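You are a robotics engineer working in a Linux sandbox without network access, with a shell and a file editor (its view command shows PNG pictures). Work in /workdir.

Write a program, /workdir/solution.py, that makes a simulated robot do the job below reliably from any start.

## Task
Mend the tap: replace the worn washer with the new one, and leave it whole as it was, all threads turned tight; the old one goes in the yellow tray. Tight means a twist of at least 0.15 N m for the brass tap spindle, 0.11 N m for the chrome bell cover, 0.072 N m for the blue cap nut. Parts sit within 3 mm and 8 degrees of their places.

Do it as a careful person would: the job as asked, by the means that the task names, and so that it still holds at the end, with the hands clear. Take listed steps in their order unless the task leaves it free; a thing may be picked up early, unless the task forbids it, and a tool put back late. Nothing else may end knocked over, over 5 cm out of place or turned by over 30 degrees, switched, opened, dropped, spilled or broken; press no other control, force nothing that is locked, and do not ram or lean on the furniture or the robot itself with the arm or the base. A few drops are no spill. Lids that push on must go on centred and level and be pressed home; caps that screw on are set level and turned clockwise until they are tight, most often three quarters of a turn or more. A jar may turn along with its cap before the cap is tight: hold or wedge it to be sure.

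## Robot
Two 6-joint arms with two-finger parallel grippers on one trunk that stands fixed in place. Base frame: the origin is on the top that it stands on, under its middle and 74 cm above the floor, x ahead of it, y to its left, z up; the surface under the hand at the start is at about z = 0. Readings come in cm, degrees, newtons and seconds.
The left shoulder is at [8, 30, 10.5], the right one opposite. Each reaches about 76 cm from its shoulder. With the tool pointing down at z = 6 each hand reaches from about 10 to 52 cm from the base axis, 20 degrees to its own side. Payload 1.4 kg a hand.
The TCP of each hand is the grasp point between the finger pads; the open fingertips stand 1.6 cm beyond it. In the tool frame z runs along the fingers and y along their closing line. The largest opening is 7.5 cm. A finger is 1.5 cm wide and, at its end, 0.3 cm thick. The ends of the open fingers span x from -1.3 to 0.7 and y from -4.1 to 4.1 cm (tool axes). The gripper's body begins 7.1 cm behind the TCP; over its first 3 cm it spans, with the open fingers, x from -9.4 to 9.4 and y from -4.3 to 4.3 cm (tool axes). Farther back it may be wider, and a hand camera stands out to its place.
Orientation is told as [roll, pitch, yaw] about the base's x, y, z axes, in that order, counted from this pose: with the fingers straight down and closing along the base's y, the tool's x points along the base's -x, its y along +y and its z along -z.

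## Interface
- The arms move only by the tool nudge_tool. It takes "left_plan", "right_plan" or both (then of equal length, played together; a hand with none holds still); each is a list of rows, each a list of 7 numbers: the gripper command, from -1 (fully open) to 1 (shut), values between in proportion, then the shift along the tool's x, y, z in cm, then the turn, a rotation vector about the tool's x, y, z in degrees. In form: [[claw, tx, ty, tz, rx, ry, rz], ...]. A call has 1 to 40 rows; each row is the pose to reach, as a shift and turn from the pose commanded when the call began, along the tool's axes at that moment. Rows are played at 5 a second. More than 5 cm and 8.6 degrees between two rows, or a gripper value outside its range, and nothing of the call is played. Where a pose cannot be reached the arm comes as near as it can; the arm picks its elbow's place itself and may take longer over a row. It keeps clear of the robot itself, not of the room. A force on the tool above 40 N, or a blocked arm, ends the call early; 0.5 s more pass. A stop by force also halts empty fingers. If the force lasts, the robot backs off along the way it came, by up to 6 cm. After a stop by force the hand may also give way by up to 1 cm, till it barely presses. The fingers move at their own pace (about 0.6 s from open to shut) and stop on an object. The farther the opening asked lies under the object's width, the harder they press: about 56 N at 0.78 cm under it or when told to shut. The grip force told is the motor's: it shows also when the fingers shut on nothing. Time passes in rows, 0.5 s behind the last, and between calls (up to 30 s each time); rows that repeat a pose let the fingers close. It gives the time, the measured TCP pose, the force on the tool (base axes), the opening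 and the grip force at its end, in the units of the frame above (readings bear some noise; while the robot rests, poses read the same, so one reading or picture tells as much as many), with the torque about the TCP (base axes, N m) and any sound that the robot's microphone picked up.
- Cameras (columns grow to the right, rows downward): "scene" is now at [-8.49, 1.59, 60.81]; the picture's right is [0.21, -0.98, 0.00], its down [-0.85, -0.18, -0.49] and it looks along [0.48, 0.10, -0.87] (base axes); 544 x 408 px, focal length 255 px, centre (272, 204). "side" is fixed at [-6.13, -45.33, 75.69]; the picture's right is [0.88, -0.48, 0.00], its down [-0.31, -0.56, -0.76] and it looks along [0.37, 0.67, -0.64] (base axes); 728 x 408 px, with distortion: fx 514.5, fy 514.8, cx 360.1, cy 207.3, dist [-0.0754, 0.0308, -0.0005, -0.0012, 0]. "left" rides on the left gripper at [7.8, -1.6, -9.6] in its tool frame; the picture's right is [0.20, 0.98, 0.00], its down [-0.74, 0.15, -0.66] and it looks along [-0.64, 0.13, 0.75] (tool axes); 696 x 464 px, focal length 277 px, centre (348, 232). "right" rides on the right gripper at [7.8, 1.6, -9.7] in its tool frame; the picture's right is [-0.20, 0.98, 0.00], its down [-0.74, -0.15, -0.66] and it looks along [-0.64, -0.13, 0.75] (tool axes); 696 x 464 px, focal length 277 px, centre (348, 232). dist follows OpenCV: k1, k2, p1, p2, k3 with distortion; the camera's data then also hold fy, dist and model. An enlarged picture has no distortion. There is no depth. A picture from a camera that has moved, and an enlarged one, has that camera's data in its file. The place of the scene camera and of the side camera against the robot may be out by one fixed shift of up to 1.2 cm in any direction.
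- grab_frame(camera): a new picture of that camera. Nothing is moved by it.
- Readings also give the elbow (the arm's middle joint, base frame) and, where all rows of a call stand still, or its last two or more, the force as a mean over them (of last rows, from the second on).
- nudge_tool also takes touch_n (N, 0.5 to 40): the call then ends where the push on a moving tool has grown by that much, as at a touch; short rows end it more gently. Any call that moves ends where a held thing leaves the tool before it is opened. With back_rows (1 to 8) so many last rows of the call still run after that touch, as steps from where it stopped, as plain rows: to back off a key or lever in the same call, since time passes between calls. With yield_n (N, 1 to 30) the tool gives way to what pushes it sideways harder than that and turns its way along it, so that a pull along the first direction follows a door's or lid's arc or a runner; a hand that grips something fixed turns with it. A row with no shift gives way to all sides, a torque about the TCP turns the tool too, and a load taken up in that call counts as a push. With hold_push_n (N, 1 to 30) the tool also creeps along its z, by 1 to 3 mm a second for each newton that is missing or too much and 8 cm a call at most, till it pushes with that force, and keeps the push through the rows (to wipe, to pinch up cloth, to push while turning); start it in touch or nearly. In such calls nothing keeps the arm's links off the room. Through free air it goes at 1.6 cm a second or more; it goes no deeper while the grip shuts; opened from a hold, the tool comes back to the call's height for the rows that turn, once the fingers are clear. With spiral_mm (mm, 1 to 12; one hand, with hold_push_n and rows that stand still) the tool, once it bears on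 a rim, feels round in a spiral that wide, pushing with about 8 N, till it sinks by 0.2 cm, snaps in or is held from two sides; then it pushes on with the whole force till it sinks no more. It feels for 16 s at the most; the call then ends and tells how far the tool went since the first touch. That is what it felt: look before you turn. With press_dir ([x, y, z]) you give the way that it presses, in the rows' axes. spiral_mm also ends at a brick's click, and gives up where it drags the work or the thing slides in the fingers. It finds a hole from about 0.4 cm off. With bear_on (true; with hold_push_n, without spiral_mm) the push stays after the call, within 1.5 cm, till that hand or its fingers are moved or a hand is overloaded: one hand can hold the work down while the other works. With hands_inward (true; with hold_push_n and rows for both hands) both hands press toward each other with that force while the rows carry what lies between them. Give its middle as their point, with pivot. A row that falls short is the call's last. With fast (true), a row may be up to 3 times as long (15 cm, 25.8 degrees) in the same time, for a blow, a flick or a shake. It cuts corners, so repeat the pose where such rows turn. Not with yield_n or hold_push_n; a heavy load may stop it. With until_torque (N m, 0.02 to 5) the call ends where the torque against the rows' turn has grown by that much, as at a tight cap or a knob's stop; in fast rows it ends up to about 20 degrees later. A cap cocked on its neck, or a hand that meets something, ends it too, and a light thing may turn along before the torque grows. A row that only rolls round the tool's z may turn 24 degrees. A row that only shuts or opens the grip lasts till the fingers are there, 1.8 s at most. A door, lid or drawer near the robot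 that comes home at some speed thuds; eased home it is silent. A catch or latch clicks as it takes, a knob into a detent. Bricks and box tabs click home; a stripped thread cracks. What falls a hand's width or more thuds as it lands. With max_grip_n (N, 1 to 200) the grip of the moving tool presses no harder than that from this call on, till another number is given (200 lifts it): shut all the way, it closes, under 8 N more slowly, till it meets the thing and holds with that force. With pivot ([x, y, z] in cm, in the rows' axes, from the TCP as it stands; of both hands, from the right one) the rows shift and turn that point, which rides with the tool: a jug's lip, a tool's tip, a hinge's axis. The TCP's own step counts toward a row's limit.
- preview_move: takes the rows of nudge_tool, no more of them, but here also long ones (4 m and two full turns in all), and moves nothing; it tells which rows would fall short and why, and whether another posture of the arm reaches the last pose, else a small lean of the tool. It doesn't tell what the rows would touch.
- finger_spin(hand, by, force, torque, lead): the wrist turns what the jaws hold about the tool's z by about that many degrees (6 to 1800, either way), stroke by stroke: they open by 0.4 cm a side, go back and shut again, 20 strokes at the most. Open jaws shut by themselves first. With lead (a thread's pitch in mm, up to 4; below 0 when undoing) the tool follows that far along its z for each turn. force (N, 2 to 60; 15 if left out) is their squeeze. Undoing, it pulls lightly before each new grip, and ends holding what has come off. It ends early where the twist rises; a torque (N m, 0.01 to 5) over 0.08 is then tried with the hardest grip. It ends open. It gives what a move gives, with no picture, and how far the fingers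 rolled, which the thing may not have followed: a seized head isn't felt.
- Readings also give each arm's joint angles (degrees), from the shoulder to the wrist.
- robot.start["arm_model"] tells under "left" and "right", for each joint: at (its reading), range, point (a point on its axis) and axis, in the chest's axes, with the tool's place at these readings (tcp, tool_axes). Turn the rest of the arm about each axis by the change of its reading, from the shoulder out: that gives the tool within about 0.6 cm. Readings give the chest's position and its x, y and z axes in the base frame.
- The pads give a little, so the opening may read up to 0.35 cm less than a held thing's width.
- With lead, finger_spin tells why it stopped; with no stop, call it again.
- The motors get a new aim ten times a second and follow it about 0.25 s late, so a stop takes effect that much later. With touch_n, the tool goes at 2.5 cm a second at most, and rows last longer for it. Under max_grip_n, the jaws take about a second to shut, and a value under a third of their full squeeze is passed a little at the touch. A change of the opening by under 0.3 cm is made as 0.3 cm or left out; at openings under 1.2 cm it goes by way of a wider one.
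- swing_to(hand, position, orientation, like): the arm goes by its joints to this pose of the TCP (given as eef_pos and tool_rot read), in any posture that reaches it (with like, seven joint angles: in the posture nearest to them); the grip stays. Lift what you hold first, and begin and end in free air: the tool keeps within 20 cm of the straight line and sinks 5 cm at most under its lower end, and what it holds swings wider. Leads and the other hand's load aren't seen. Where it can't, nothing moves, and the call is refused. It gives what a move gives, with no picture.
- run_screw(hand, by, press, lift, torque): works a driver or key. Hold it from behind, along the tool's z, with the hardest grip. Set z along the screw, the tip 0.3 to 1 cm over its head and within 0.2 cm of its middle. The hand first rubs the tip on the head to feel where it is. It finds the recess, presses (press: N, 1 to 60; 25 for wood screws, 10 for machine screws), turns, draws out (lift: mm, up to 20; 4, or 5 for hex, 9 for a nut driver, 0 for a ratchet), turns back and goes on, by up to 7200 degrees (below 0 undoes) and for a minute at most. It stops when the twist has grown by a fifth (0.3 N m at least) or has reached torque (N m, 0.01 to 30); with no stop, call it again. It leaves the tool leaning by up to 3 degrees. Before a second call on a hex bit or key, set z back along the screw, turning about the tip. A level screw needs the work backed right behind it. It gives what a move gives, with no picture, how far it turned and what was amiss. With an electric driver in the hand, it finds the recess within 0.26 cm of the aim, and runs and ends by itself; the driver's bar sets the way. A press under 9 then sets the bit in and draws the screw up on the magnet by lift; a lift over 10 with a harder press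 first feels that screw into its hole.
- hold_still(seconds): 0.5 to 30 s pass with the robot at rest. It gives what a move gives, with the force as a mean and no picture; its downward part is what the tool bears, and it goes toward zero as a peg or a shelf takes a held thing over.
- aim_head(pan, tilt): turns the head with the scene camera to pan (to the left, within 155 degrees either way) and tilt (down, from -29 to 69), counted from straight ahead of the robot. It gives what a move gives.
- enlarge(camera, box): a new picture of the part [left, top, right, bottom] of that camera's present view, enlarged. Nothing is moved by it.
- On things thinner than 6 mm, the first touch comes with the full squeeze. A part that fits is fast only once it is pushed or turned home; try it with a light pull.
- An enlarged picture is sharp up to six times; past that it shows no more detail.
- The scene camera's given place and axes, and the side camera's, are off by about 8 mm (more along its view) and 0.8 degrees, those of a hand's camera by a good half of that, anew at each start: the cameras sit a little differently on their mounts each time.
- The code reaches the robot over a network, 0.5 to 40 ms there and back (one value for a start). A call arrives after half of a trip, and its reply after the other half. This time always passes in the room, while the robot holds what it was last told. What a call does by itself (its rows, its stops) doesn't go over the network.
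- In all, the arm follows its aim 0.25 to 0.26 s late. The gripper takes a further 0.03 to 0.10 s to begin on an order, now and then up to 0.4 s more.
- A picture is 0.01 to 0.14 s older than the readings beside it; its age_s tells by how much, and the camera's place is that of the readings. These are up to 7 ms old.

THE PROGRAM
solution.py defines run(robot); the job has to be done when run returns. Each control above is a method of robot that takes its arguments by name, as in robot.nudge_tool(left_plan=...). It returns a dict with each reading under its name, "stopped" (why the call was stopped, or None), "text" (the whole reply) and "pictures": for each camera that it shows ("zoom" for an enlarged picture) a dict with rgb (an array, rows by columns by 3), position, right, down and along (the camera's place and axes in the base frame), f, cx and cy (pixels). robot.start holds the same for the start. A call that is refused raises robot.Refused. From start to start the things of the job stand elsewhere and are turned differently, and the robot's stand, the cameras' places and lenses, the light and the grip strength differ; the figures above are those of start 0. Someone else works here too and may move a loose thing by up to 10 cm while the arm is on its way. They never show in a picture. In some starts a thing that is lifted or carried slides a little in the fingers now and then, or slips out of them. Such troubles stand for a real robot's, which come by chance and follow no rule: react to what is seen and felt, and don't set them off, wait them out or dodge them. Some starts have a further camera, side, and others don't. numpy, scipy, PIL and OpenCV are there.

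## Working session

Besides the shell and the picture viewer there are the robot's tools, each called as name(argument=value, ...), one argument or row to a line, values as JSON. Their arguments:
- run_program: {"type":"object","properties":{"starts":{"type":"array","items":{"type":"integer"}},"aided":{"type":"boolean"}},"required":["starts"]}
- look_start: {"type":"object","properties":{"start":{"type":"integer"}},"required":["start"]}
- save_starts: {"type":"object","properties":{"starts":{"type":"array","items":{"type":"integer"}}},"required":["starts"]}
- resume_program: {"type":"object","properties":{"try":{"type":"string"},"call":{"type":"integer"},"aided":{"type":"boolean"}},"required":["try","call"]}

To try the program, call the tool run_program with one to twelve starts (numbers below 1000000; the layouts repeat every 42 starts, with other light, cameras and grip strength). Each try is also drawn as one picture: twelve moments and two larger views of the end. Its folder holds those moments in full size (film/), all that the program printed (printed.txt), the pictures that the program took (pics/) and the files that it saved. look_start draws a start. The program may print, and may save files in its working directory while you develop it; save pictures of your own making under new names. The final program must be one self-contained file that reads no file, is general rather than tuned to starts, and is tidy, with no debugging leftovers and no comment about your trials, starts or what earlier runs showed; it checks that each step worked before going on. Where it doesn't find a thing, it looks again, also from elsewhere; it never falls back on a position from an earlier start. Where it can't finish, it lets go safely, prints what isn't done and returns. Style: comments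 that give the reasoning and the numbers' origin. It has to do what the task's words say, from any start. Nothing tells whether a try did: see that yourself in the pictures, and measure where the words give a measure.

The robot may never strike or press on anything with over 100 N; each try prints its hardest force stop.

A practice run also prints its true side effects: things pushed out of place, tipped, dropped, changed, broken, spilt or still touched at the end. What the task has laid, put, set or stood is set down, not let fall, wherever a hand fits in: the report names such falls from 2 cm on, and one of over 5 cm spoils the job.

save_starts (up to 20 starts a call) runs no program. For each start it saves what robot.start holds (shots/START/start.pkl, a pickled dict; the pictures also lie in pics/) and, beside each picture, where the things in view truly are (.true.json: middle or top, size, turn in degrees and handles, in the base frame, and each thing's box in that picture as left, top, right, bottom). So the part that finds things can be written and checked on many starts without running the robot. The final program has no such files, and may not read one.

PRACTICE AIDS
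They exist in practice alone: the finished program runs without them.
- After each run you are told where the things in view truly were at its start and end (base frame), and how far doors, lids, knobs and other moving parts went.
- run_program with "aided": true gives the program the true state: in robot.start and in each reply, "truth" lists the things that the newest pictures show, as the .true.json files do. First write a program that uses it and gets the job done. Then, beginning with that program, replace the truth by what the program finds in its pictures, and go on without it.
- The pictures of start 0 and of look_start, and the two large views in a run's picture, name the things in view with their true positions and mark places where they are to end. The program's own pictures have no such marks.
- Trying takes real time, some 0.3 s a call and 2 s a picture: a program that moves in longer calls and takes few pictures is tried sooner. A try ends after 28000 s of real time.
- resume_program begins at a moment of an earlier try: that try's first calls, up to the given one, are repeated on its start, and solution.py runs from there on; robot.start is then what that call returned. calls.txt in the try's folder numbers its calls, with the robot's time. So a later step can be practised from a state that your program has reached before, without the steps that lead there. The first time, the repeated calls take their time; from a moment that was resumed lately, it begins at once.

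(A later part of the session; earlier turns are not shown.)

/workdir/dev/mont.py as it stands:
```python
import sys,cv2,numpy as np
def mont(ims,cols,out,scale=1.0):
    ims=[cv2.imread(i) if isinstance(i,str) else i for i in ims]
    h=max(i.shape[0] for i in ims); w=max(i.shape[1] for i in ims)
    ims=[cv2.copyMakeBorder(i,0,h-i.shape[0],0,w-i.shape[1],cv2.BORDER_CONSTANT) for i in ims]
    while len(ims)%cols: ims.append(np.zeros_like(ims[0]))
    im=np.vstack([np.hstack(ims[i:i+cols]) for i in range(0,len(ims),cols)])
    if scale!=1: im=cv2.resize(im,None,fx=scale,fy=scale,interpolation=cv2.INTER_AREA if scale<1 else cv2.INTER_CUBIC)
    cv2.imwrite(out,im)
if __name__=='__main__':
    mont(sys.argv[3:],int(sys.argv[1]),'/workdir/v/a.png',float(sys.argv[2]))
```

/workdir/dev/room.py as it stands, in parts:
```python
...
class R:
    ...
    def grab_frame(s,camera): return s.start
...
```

View /workdir/runs/047_start207/film.png

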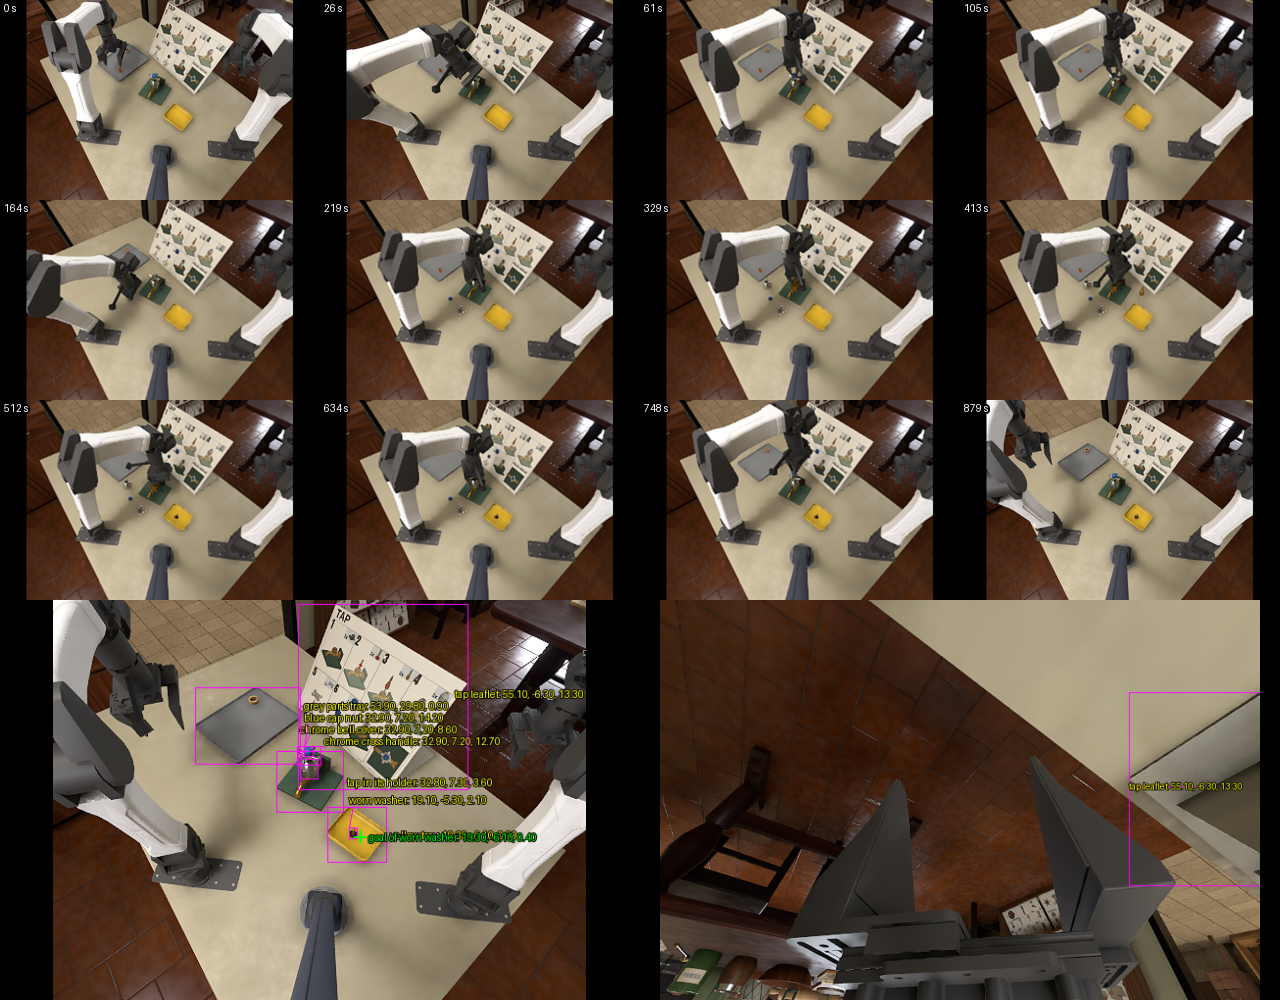

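```bash
cd /workdir; cat runs/047_start*/printed.txt; ls runs/047_start207 runs/047_start207/film
```

```text
The tap is mended.
The tap is mended.
The tap is mended.
The tap is mended.
runs/047_start207:
calls.txt
film
film.png
pics
printed.txt
solution.py

runs/047_start207/film:
00_0s.png
01_26s.png
02_61s.png
03_105s.png
04_164s.png
05_219s.png
06_329s.png
07_413s.png
08_512s.png
09_634s.png
10_748s.png
11_879s.png
```

run_program(
  starts=[206,208,210,212,214,216,219,221,225,237,239,244],
  aided=false,
)

```text
start 206: the program ran to its end; ended at 927 s after 570 calls; force stops 0; side effects: none; picture: runs/048_start206/film.png
truly, at the start (base frame, cm): tap in its holder middle [33.8, 7.6, 3.6], turned -66.0 degrees; new washer middle [25.7, 32.0, 2.2], turned -94.0 degrees; chrome cross handle middle [33.9, 7.7, 12.7], turned -66.0 degrees; chrome bell cover middle [33.9, 7.7, 8.6], turned -66.0 degrees; blue cap nut middle [33.9, 7.7, 14.2], turned -66.0 degrees; canilla scrap top [38.9, -17.8, 0.4], turned -90.0 degrees; grey parts tray middle [33.1, 36.5, 0.9], turned -94.0 degrees; yellow tray middle [38.9, -17.8, 0.9], turned -90.0 degrees; tap leaflet middle [58.5, 9.5, 13.3], turned -90.0 degrees
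truly, at the end (base frame, cm): tap in its holder middle [33.8, 7.6, 3.6], turned -66.0 degrees; new washer middle [34.0, 7.6, 7.3], turned -172.0 degrees; chrome cross handle middle [33.9, 7.7, 12.7], turned 24.0 degrees; brass tap spindle middle [33.9, 7.7, 10.2], turned 26.0 degrees; chrome bell cover middle [33.9, 7.7, 8.6], turned 26.0 degrees; blue cap nut middle [33.9, 7.7, 14.2], turned -3.0 degrees; worn washer middle [38.9, -17.3, 2.1], turned -83.0 degrees; canilla scrap top [38.9, -17.8, 0.4], turned -90.0 degrees; grey parts tray middle [33.1, 36.5, 0.9], turned -94.0 degrees; yellow tray middle [38.9, -17.8, 0.9], turned -90.0 degrees; tap leaflet middle [58.5, 9.5, 13.3], turned -90.0 degrees
Trying again: stopped in row 5 (left hand): the held thing left the tool; the commanded pose is now the measured one.
The tap is mended.

start 208: the program ran to its end; ended at 899 s after 533 calls; force stops 0; side effects: none; picture: runs/048_start208/film.png
truly, at the start (base frame, cm): tap in its holder middle [23.8, 7.4, 3.6], turned -48.0 degrees; new washer middle [25.0, 37.6, 2.2], turned -81.0 degrees; chrome cross handle middle [23.9, 7.5, 12.7], turned -48.0 degrees; chrome bell cover middle [23.9, 7.5, 8.6], turned -48.0 degrees; blue cap nut middle [23.9, 7.5, 14.2], turned -48.0 degrees; canilla scrap top [37.8, -10.5, 0.4], turned -96.0 degrees; grey parts tray middle [31.1, 43.7, 0.9], turned -81.0 degrees; yellow tray middle [37.8, -10.5, 0.9], turned -96.0 degrees; tap leaflet middle [57.8, 13.9, 13.3], turned -90.0 degrees
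truly, at the end (base frame, cm): tap in its holder middle [23.8, 7.4, 3.6], turned -48.0 degrees; new washer middle [23.9, 7.5, 7.3], turned -152.0 degrees; chrome cross handle middle [23.9, 7.5, 12.7], turned -46.0 degrees; brass tap spindle middle [23.9, 7.5, 10.2], turned -46.0 degrees; chrome bell cover middle [23.9, 7.5, 8.6], turned 30.0 degrees; blue cap nut middle [23.9, 7.5, 14.2], turned 46.0 degrees; worn washer middle [37.4, -9.5, 2.1], turned -48.0 degrees; canilla scrap top [37.8, -10.5, 0.4], turned -96.0 degrees; grey parts tray middle [31.1, 43.7, 0.9], turned -81.0 degrees; yellow tray middle [37.8, -10.5, 0.9], turned -96.0 degrees; tap leaflet middle [57.8, 13.9, 13.3], turned -90.0 degrees
The tap is mended.

start 210: the program ran to its end; ended at 857 s after 517 calls; force stops 0; side effects: none; picture: runs/048_start210/film.png
truly, at the start (base frame, cm): tap in its holder middle [33.4, 23.3, 3.6], turned -120.0 degrees; new washer middle [26.0, 40.5, 2.2], turned -91.0 degrees; chrome cross handle middle [33.5, 23.2, 12.7], turned -120.0 degrees; chrome bell cover middle [33.5, 23.2, 8.6], turned -120.0 degrees; blue cap nut middle [33.5, 23.2, 14.2], turned -120.0 degrees; canilla scrap top [30.4, -5.0, 0.4], turned -107.0 degrees; tap leaflet middle [58.0, 18.8, 13.3], turned -91.0 degrees; grey parts tray middle [33.1, 45.4, 0.9], turned -91.0 degrees; yellow tray middle [30.4, -5.0, 0.9], turned -107.0 degrees
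truly, at the end (base frame, cm): tap in its holder middle [33.4, 23.3, 3.6], turned -120.0 degrees; new washer middle [33.5, 23.2, 7.3], turned -132.0 degrees; chrome cross handle middle [33.5, 23.2, 12.7], turned -117.0 degrees; brass tap spindle middle [33.5, 23.2, 10.2], turned -116.0 degrees; chrome bell cover middle [33.5, 23.2, 8.6], turned -50.0 degrees; blue cap nut middle [33.5, 23.2, 14.2], turned -52.0 degrees; worn washer middle [29.9, -4.5, 2.1], turned -160.0 degrees; canilla scrap top [30.4, -5.0, 0.4], turned -107.0 degrees; grey parts tray middle [33.1, 45.4, 0.9], turned -91.0 degrees; tap leaflet middle [58.0, 18.8, 13.3], turned -91.0 degrees; yellow tray middle [30.4, -5.0, 0.9], turned -107.0 degrees
The tap is mended.

start 212: the program ran to its end; ended at 856 s after 520 calls; force stops 0; side effects: none; picture: runs/048_start212/film.png
truly, at the start (base frame, cm): tap in its holder middle [31.1, 11.5, 3.6], turned -95.0 degrees; new washer middle [31.2, 37.5, 2.2], turned -67.0 degrees; chrome cross handle middle [31.2, 11.5, 12.7], turned -95.0 degrees; chrome bell cover middle [31.2, 11.5, 8.6], turned -95.0 degrees; blue cap nut middle [31.2, 11.5, 14.2], turned -95.0 degrees; canilla scrap top [39.3, -14.3, 0.4], turned -65.0 degrees; yellow tray middle [39.3, -14.3, 0.9], turned -65.0 degrees; grey parts tray middle [35.7, 44.9, 0.9], turned -67.0 degrees; tap leaflet middle [63.5, 14.5, 13.3], turned -90.0 degrees
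truly, at the end (base frame, cm): tap in its holder middle [31.1, 11.5, 3.6], turned -95.0 degrees; new washer middle [31.2, 11.5, 7.3], turned -120.0 degrees; chrome cross handle middle [31.2, 11.5, 12.7], turned -95.0 degrees; brass tap spindle middle [31.2, 11.5, 10.2], turned -94.0 degrees; chrome bell cover middle [31.2, 11.5, 8.6], turned -11.0 degrees; blue cap nut middle [31.2, 11.5, 14.2], turned -47.0 degrees; worn washer middle [38.9, -13.4, 2.1], turned -112.0 degrees; canilla scrap top [39.3, -14.3, 0.4], turned -65.0 degrees; grey parts tray middle [35.7, 44.9, 0.9], turned -67.0 degrees; yellow tray middle [39.3, -14.3, 0.9], turned -65.0 degrees; tap leaflet middle [63.5, 14.5, 13.3], turned -90.0 degrees
The tap is mended.

start 214: the program ran to its end; ended at 895 s after 530 calls; force stops 0; side effects: none; picture: runs/048_start214/film.png
truly, at the start (base frame, cm): tap in its holder middle [36.2, 3.8, 3.6], turned -130.0 degrees; new washer middle [26.4, 30.1, 2.2], turned -78.0 degrees; chrome cross handle middle [36.3, 3.7, 12.7], turned -130.0 degrees; chrome bell cover middle [36.3, 3.7, 8.6], turned -130.0 degrees; blue cap nut middle [36.3, 3.7, 14.2], turned -130.0 degrees; canilla scrap top [30.8, -16.0, 0.4], turned -54.0 degrees; grey parts tray middle [32.2, 36.5, 0.9], turned -78.0 degrees; yellow tray middle [30.8, -16.0, 0.9], turned -54.0 degrees; tap leaflet middle [58.5, 9.5, 13.3], turned -90.0 degrees
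truly, at the end (base frame, cm): tap in its holder middle [36.2, 3.8, 3.6], turned -130.0 degrees; new washer middle [36.3, 3.8, 7.3], turned -151.0 degrees; chrome cross handle middle [36.3, 3.7, 12.7], turned -128.0 degrees; brass tap spindle middle [36.3, 3.7, 10.2], turned -38.0 degrees; chrome bell cover middle [36.3, 3.7, 8.6], turned -41.0 degrees; blue cap nut middle [36.3, 3.7, 14.2], turned -48.0 degrees; worn washer middle [30.2, -14.9, 2.1], turned -150.0 degrees; canilla scrap top [30.8, -16.0, 0.4], turned -54.0 degrees; grey parts tray middle [32.2, 36.5, 0.9], turned -78.0 degrees; yellow tray middle [30.8, -16.0, 0.9], turned -54.0 degrees; tap leaflet middle [58.5, 9.5, 13.3], turned -90.0 degrees
The tap is mended.

start 216: the program ran to its end; ended at 877 s after 520 calls; force stops 0; side effects: none; picture: runs/048_start216/film.png
truly, at the start (base frame, cm): tap in its holder middle [29.1, 15.6, 3.6], turned -96.0 degrees; new washer middle [22.1, 43.1, 2.2], turned -89.0 degrees; chrome cross handle middle [29.3, 15.6, 12.7], turned -96.0 degrees; chrome bell cover middle [29.3, 15.6, 8.6], turned -96.0 degrees; blue cap nut middle [29.3, 15.6, 14.2], turned -96.0 degrees; canilla scrap top [34.0, -2.9, 0.4], turned -55.0 degrees; tap leaflet middle [53.6, 20.3, 13.3], turned -90.0 degrees; grey parts tray middle [29.0, 48.1, 0.9], turned -89.0 degrees; yellow tray middle [34.0, -2.9, 0.9], turned -55.0 degrees
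truly, at the end (base frame, cm): tap in its holder middle [29.1, 15.6, 3.6], turned -96.0 degrees; new washer middle [29.2, 15.5, 7.3], turned -175.0 degrees; chrome cross handle middle [29.3, 15.6, 12.7], turned -93.0 degrees; brass tap spindle middle [29.3, 15.6, 10.2], turned -3.0 degrees; chrome bell cover middle [29.3, 15.6, 8.6], turned -8.0 degrees; blue cap nut middle [29.3, 15.6, 14.2], turned -20.0 degrees; worn washer middle [33.1, -2.0, 2.1], turned -113.0 degrees; canilla scrap top [34.0, -2.9, 0.4], turned -55.0 degrees; grey parts tray middle [29.0, 48.1, 0.9], turned -89.0 degrees; tap leaflet middle [53.6, 20.3, 13.3], turned -90.0 degrees; yellow tray middle [34.0, -2.9, 0.9], turned -55.0 degrees
The tap is mended.

start 219: the program ran to its end; ended at 874 s after 525 calls; force stops 0; side effects: none; picture: runs/048_start219/film.png
truly, at the start (base frame, cm): tap in its holder middle [18.6, 5.2, 3.6], turned -77.0 degrees; new washer middle [26.8, 31.7, 2.2], turned -86.0 degrees; chrome cross handle middle [18.8, 5.2, 12.7], turned -77.0 degrees; chrome bell cover middle [18.8, 5.2, 8.6], turned -77.0 degrees; blue cap nut middle [18.8, 5.2, 14.2], turned -77.0 degrees; canilla scrap top [33.1, -15.8, 0.4], turned -66.0 degrees; grey parts tray middle [33.5, 37.2, 0.9], turned -86.0 degrees; yellow tray middle [33.1, -15.8, 0.9], turned -66.0 degrees; tap leaflet middle [58.5, 9.5, 13.3], turned -90.0 degrees
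truly, at the end (base frame, cm): tap in its holder middle [18.6, 5.2, 3.6], turned -77.0 degrees; new washer middle [18.7, 5.3, 7.3], turned -147.0 degrees; chrome cross handle middle [18.8, 5.3, 12.7], turned -75.0 degrees; brass tap spindle middle [18.7, 5.3, 10.2], turned 14.0 degrees; chrome bell cover middle [18.7, 5.3, 8.6], turned -14.0 degrees; blue cap nut middle [18.7, 5.3, 14.2], turned -24.0 degrees; worn washer middle [32.7, -15.1, 2.1], turned -75.0 degrees; canilla scrap top [33.1, -15.8, 0.4], turned -66.0 degrees; grey parts tray middle [33.5, 37.2, 0.9], turned -86.0 degrees; yellow tray middle [33.1, -15.8, 0.9], turned -66.0 degrees; tap leaflet middle [58.5, 9.5, 13.3], turned -90.0 degrees
The tap is mended.

start 221: the program ran to its end; ended at 870 s after 527 calls; force stops 0; side effects: none; picture: runs/048_start221/film.png
truly, at the start (base frame, cm): tap in its holder middle [40.9, 16.9, 3.6], turned -47.0 degrees; new washer middle [31.2, 44.6, 2.2], turned -83.0 degrees; chrome cross handle middle [41.0, 17.0, 12.7], turned -47.0 degrees; brass tap spindle middle [41.0, 17.0, 10.2], turned -47.0 degrees; chrome bell cover middle [41.0, 17.0, 8.6], turned -47.0 degrees; blue cap nut middle [41.0, 17.0, 14.2], turned -47.0 degrees; canilla scrap top [42.8, -3.8, 0.4], turned -110.0 degrees; tap leaflet middle [63.5, 24.5, 13.3], turned -90.0 degrees; grey parts tray middle [37.5, 50.4, 0.9], turned -83.0 degrees; yellow tray middle [42.8, -3.8, 0.9], turned -110.0 degrees
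truly, at the end (base frame, cm): tap in its holder middle [40.9, 16.9, 3.6], turned -47.0 degrees; new washer middle [41.1, 17.1, 7.3], turned -137.0 degrees; chrome cross handle middle [41.0, 17.0, 12.7], turned -44.0 degrees; brass tap spindle middle [41.0, 17.0, 10.2], turned 46.0 degrees; chrome bell cover middle [41.0, 17.0, 8.6], turned 53.0 degrees; blue cap nut middle [41.0, 17.0, 14.2], turned 11.0 degrees; worn washer middle [41.9, -2.8, 2.1], turned -69.0 degrees; canilla scrap top [42.8, -3.8, 0.4], turned -110.0 degrees; grey parts tray middle [37.5, 50.4, 0.9], turned -83.0 degrees; tap leaflet middle [63.5, 24.5, 13.3], turned -90.0 degrees; yellow tray middle [42.8, -3.8, 0.9], turned -110.0 degrees
The tap is mended.

start 225: the program ran to its end; ended at 887 s after 528 calls; force stops 0; side effects: none; picture: runs/048_start225/film.png
truly, at the start (base frame, cm): tap in its holder middle [21.3, 8.2, 3.6], turned -112.0 degrees; new washer middle [25.2, 29.7, 2.2], turned -88.0 degrees; chrome cross handle middle [21.4, 8.2, 12.7], turned -112.0 degrees; chrome bell cover middle [21.4, 8.2, 8.6], turned -112.0 degrees; blue cap nut middle [21.4, 8.2, 14.2], turned -112.0 degrees; canilla scrap top [40.7, -18.1, 0.4], turned -115.0 degrees; grey parts tray middle [32.1, 35.0, 0.9], turned -88.0 degrees; yellow tray middle [40.7, -18.1, 0.9], turned -115.0 degrees; tap leaflet middle [57.5, 12.4, 13.3], turned -90.0 degrees
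truly, at the end (base frame, cm): tap in its holder middle [21.3, 8.2, 3.6], turned -112.0 degrees; new washer middle [21.5, 8.1, 7.3], turned -156.0 degrees; chrome cross handle middle [21.4, 8.1, 12.7], turned -109.0 degrees; brass tap spindle middle [21.4, 8.2, 10.2], turned -110.0 degrees; chrome bell cover middle [21.4, 8.2, 8.6], turned -23.0 degrees; blue cap nut middle [21.4, 8.2, 14.2], turned -52.0 degrees; worn washer middle [39.8, -17.5, 2.1], turned -111.0 degrees; canilla scrap top [40.7, -18.1, 0.4], turned -115.0 degrees; grey parts tray middle [32.1, 35.0, 0.9], turned -88.0 degrees; yellow tray middle [40.7, -18.1, 0.9], turned -115.0 degrees; tap leaflet middle [57.5, 12.4, 13.3], turned -90.0 degrees
The tap is mended.

start 237: the program ran to its end; ended at 1202 s after 706 calls; force stops 0; side effects: none; picture: runs/048_start237/film.png
truly, at the start (base frame, cm): tap in its holder middle [33.3, -2.2, 3.6], turned -129.0 degrees; new washer middle [25.1, 23.6, 2.2], turned -77.0 degrees; chrome cross handle middle [33.4, -2.3, 12.7], turned -129.0 degrees; chrome bell cover middle [33.4, -2.3, 8.6], turned -129.0 degrees; blue cap nut middle [33.4, -2.3, 14.2], turned -129.0 degrees; canilla scrap top [35.0, -22.0, 0.4], turned -87.0 degrees; grey parts tray middle [30.8, 30.0, 0.9], turned -77.0 degrees; yellow tray middle [35.0, -22.0, 0.9], turned -87.0 degrees; tap leaflet middle [57.6, 8.6, 13.3], turned -91.0 degrees
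truly, at the end (base frame, cm): tap in its holder middle [33.3, -2.2, 3.6], turned -129.0 degrees; chrome cross handle middle [33.4, -2.4, 12.7], turned -129.0 degrees; brass tap spindle middle [33.4, -2.3, 10.2], turned -39.0 degrees; chrome bell cover middle [33.4, -2.3, 8.6], turned -144.0 degrees; blue cap nut middle [33.4, -2.3, 14.2], turned -49.0 degrees; worn washer middle [35.0, -22.0, 2.1], turned -141.0 degrees; canilla scrap top [35.0, -22.0, 0.4], turned -87.0 degrees; grey parts tray middle [30.8, 30.0, 0.9], turned -77.0 degrees; yellow tray middle [35.0, -22.0, 0.9], turned -87.0 degrees; tap leaflet middle [57.6, 8.6, 13.3], turned -91.0 degrees
Trying again: the spindle is not on its seat.
The tap is mended.

start 239: the program ran to its end; ended at 909 s after 546 calls; force stops 0; side effects: none; picture: runs/048_start239/film.png
truly, at the start (base frame, cm): tap in its holder middle [35.1, 19.9, 3.6], turned -94.0 degrees; new washer middle [20.0, 35.5, 2.2], turned -90.0 degrees; chrome cross handle middle [35.2, 19.9, 12.7], turned -94.0 degrees; brass tap spindle middle [35.2, 19.9, 10.2], turned -94.0 degrees; chrome bell cover middle [35.2, 19.9, 8.6], turned -94.0 degrees; blue cap nut middle [35.2, 19.9, 14.2], turned -94.0 degrees; canilla scrap top [28.8, -1.6, 0.4], turned -99.0 degrees; grey parts tray middle [27.0, 40.5, 0.9], turned -90.0 degrees; tap leaflet middle [53.5, 14.5, 13.3], turned -90.0 degrees; yellow tray middle [28.8, -1.6, 0.9], turned -99.0 degrees
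truly, at the end (base frame, cm): tap in its holder middle [35.1, 19.9, 3.6], turned -94.0 degrees; new washer middle [35.3, 19.8, 7.3], turned -148.0 degrees; chrome cross handle middle [35.2, 19.9, 12.7], turned -93.0 degrees; brass tap spindle middle [35.2, 19.8, 10.2], turned -1.0 degrees; chrome bell cover middle [35.2, 19.8, 8.6], turned 3.0 degrees; blue cap nut middle [35.2, 19.8, 14.2], turned -24.0 degrees; worn washer middle [28.4, -1.3, 2.1], turned -129.0 degrees; canilla scrap top [28.8, -1.6, 0.4], turned -99.0 degrees; grey parts tray middle [27.0, 40.5, 0.9], turned -90.0 degrees; tap leaflet middle [53.5, 14.5, 13.3], turned -90.0 degrees; yellow tray middle [28.8, -1.6, 0.9], turned -99.0 degrees
The tap is mended.

start 244: the program ran to its end; ended at 937 s after 559 calls; force stops 0; side effects: none; picture: runs/048_start244/film.png
truly, at the start (base frame, cm): tap in its holder middle [24.4, 7.1, 3.6], turned -17.0 degrees; new washer middle [21.7, 38.5, 2.2], turned -86.0 degrees; chrome cross handle middle [24.4, 7.2, 12.7], turned -17.0 degrees; chrome bell cover middle [24.4, 7.2, 8.6], turned -17.0 degrees; blue cap nut middle [24.4, 7.2, 14.2], turned -17.0 degrees; canilla scrap top [32.4, -15.6, 0.4], turned -87.0 degrees; yellow tray middle [32.4, -15.6, 0.9], turned -87.0 degrees; tap leaflet middle [53.6, 14.6, 13.3], turned -90.0 degrees; grey parts tray middle [28.3, 44.0, 0.9], turned -86.0 degrees
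truly, at the end (base frame, cm): tap in its holder middle [24.4, 7.1, 3.6], turned -17.0 degrees; new washer middle [24.4, 7.2, 7.3], turned -121.0 degrees; chrome cross handle middle [24.5, 7.2, 12.7], turned -14.0 degrees; brass tap spindle middle [24.5, 7.2, 10.2], turned -105.0 degrees; chrome bell cover middle [24.5, 7.2, 8.6], turned 73.0 degrees; blue cap nut middle [24.5, 7.2, 14.2], turned 38.0 degrees; worn washer middle [31.7, -14.6, 2.1], turned -26.0 degrees; canilla scrap top [32.4, -15.6, 0.4], turned -87.0 degrees; grey parts tray middle [28.3, 44.0, 0.9], turned -86.0 degrees; yellow tray middle [32.4, -15.6, 0.9], turned -87.0 degrees; tap leaflet middle [53.6, 14.6, 13.3], turned -90.0 degrees
Trying again: stopped in row 3 (left hand): the held thing left the tool; the commanded pose is now the measured one.
The tap is mended.
```

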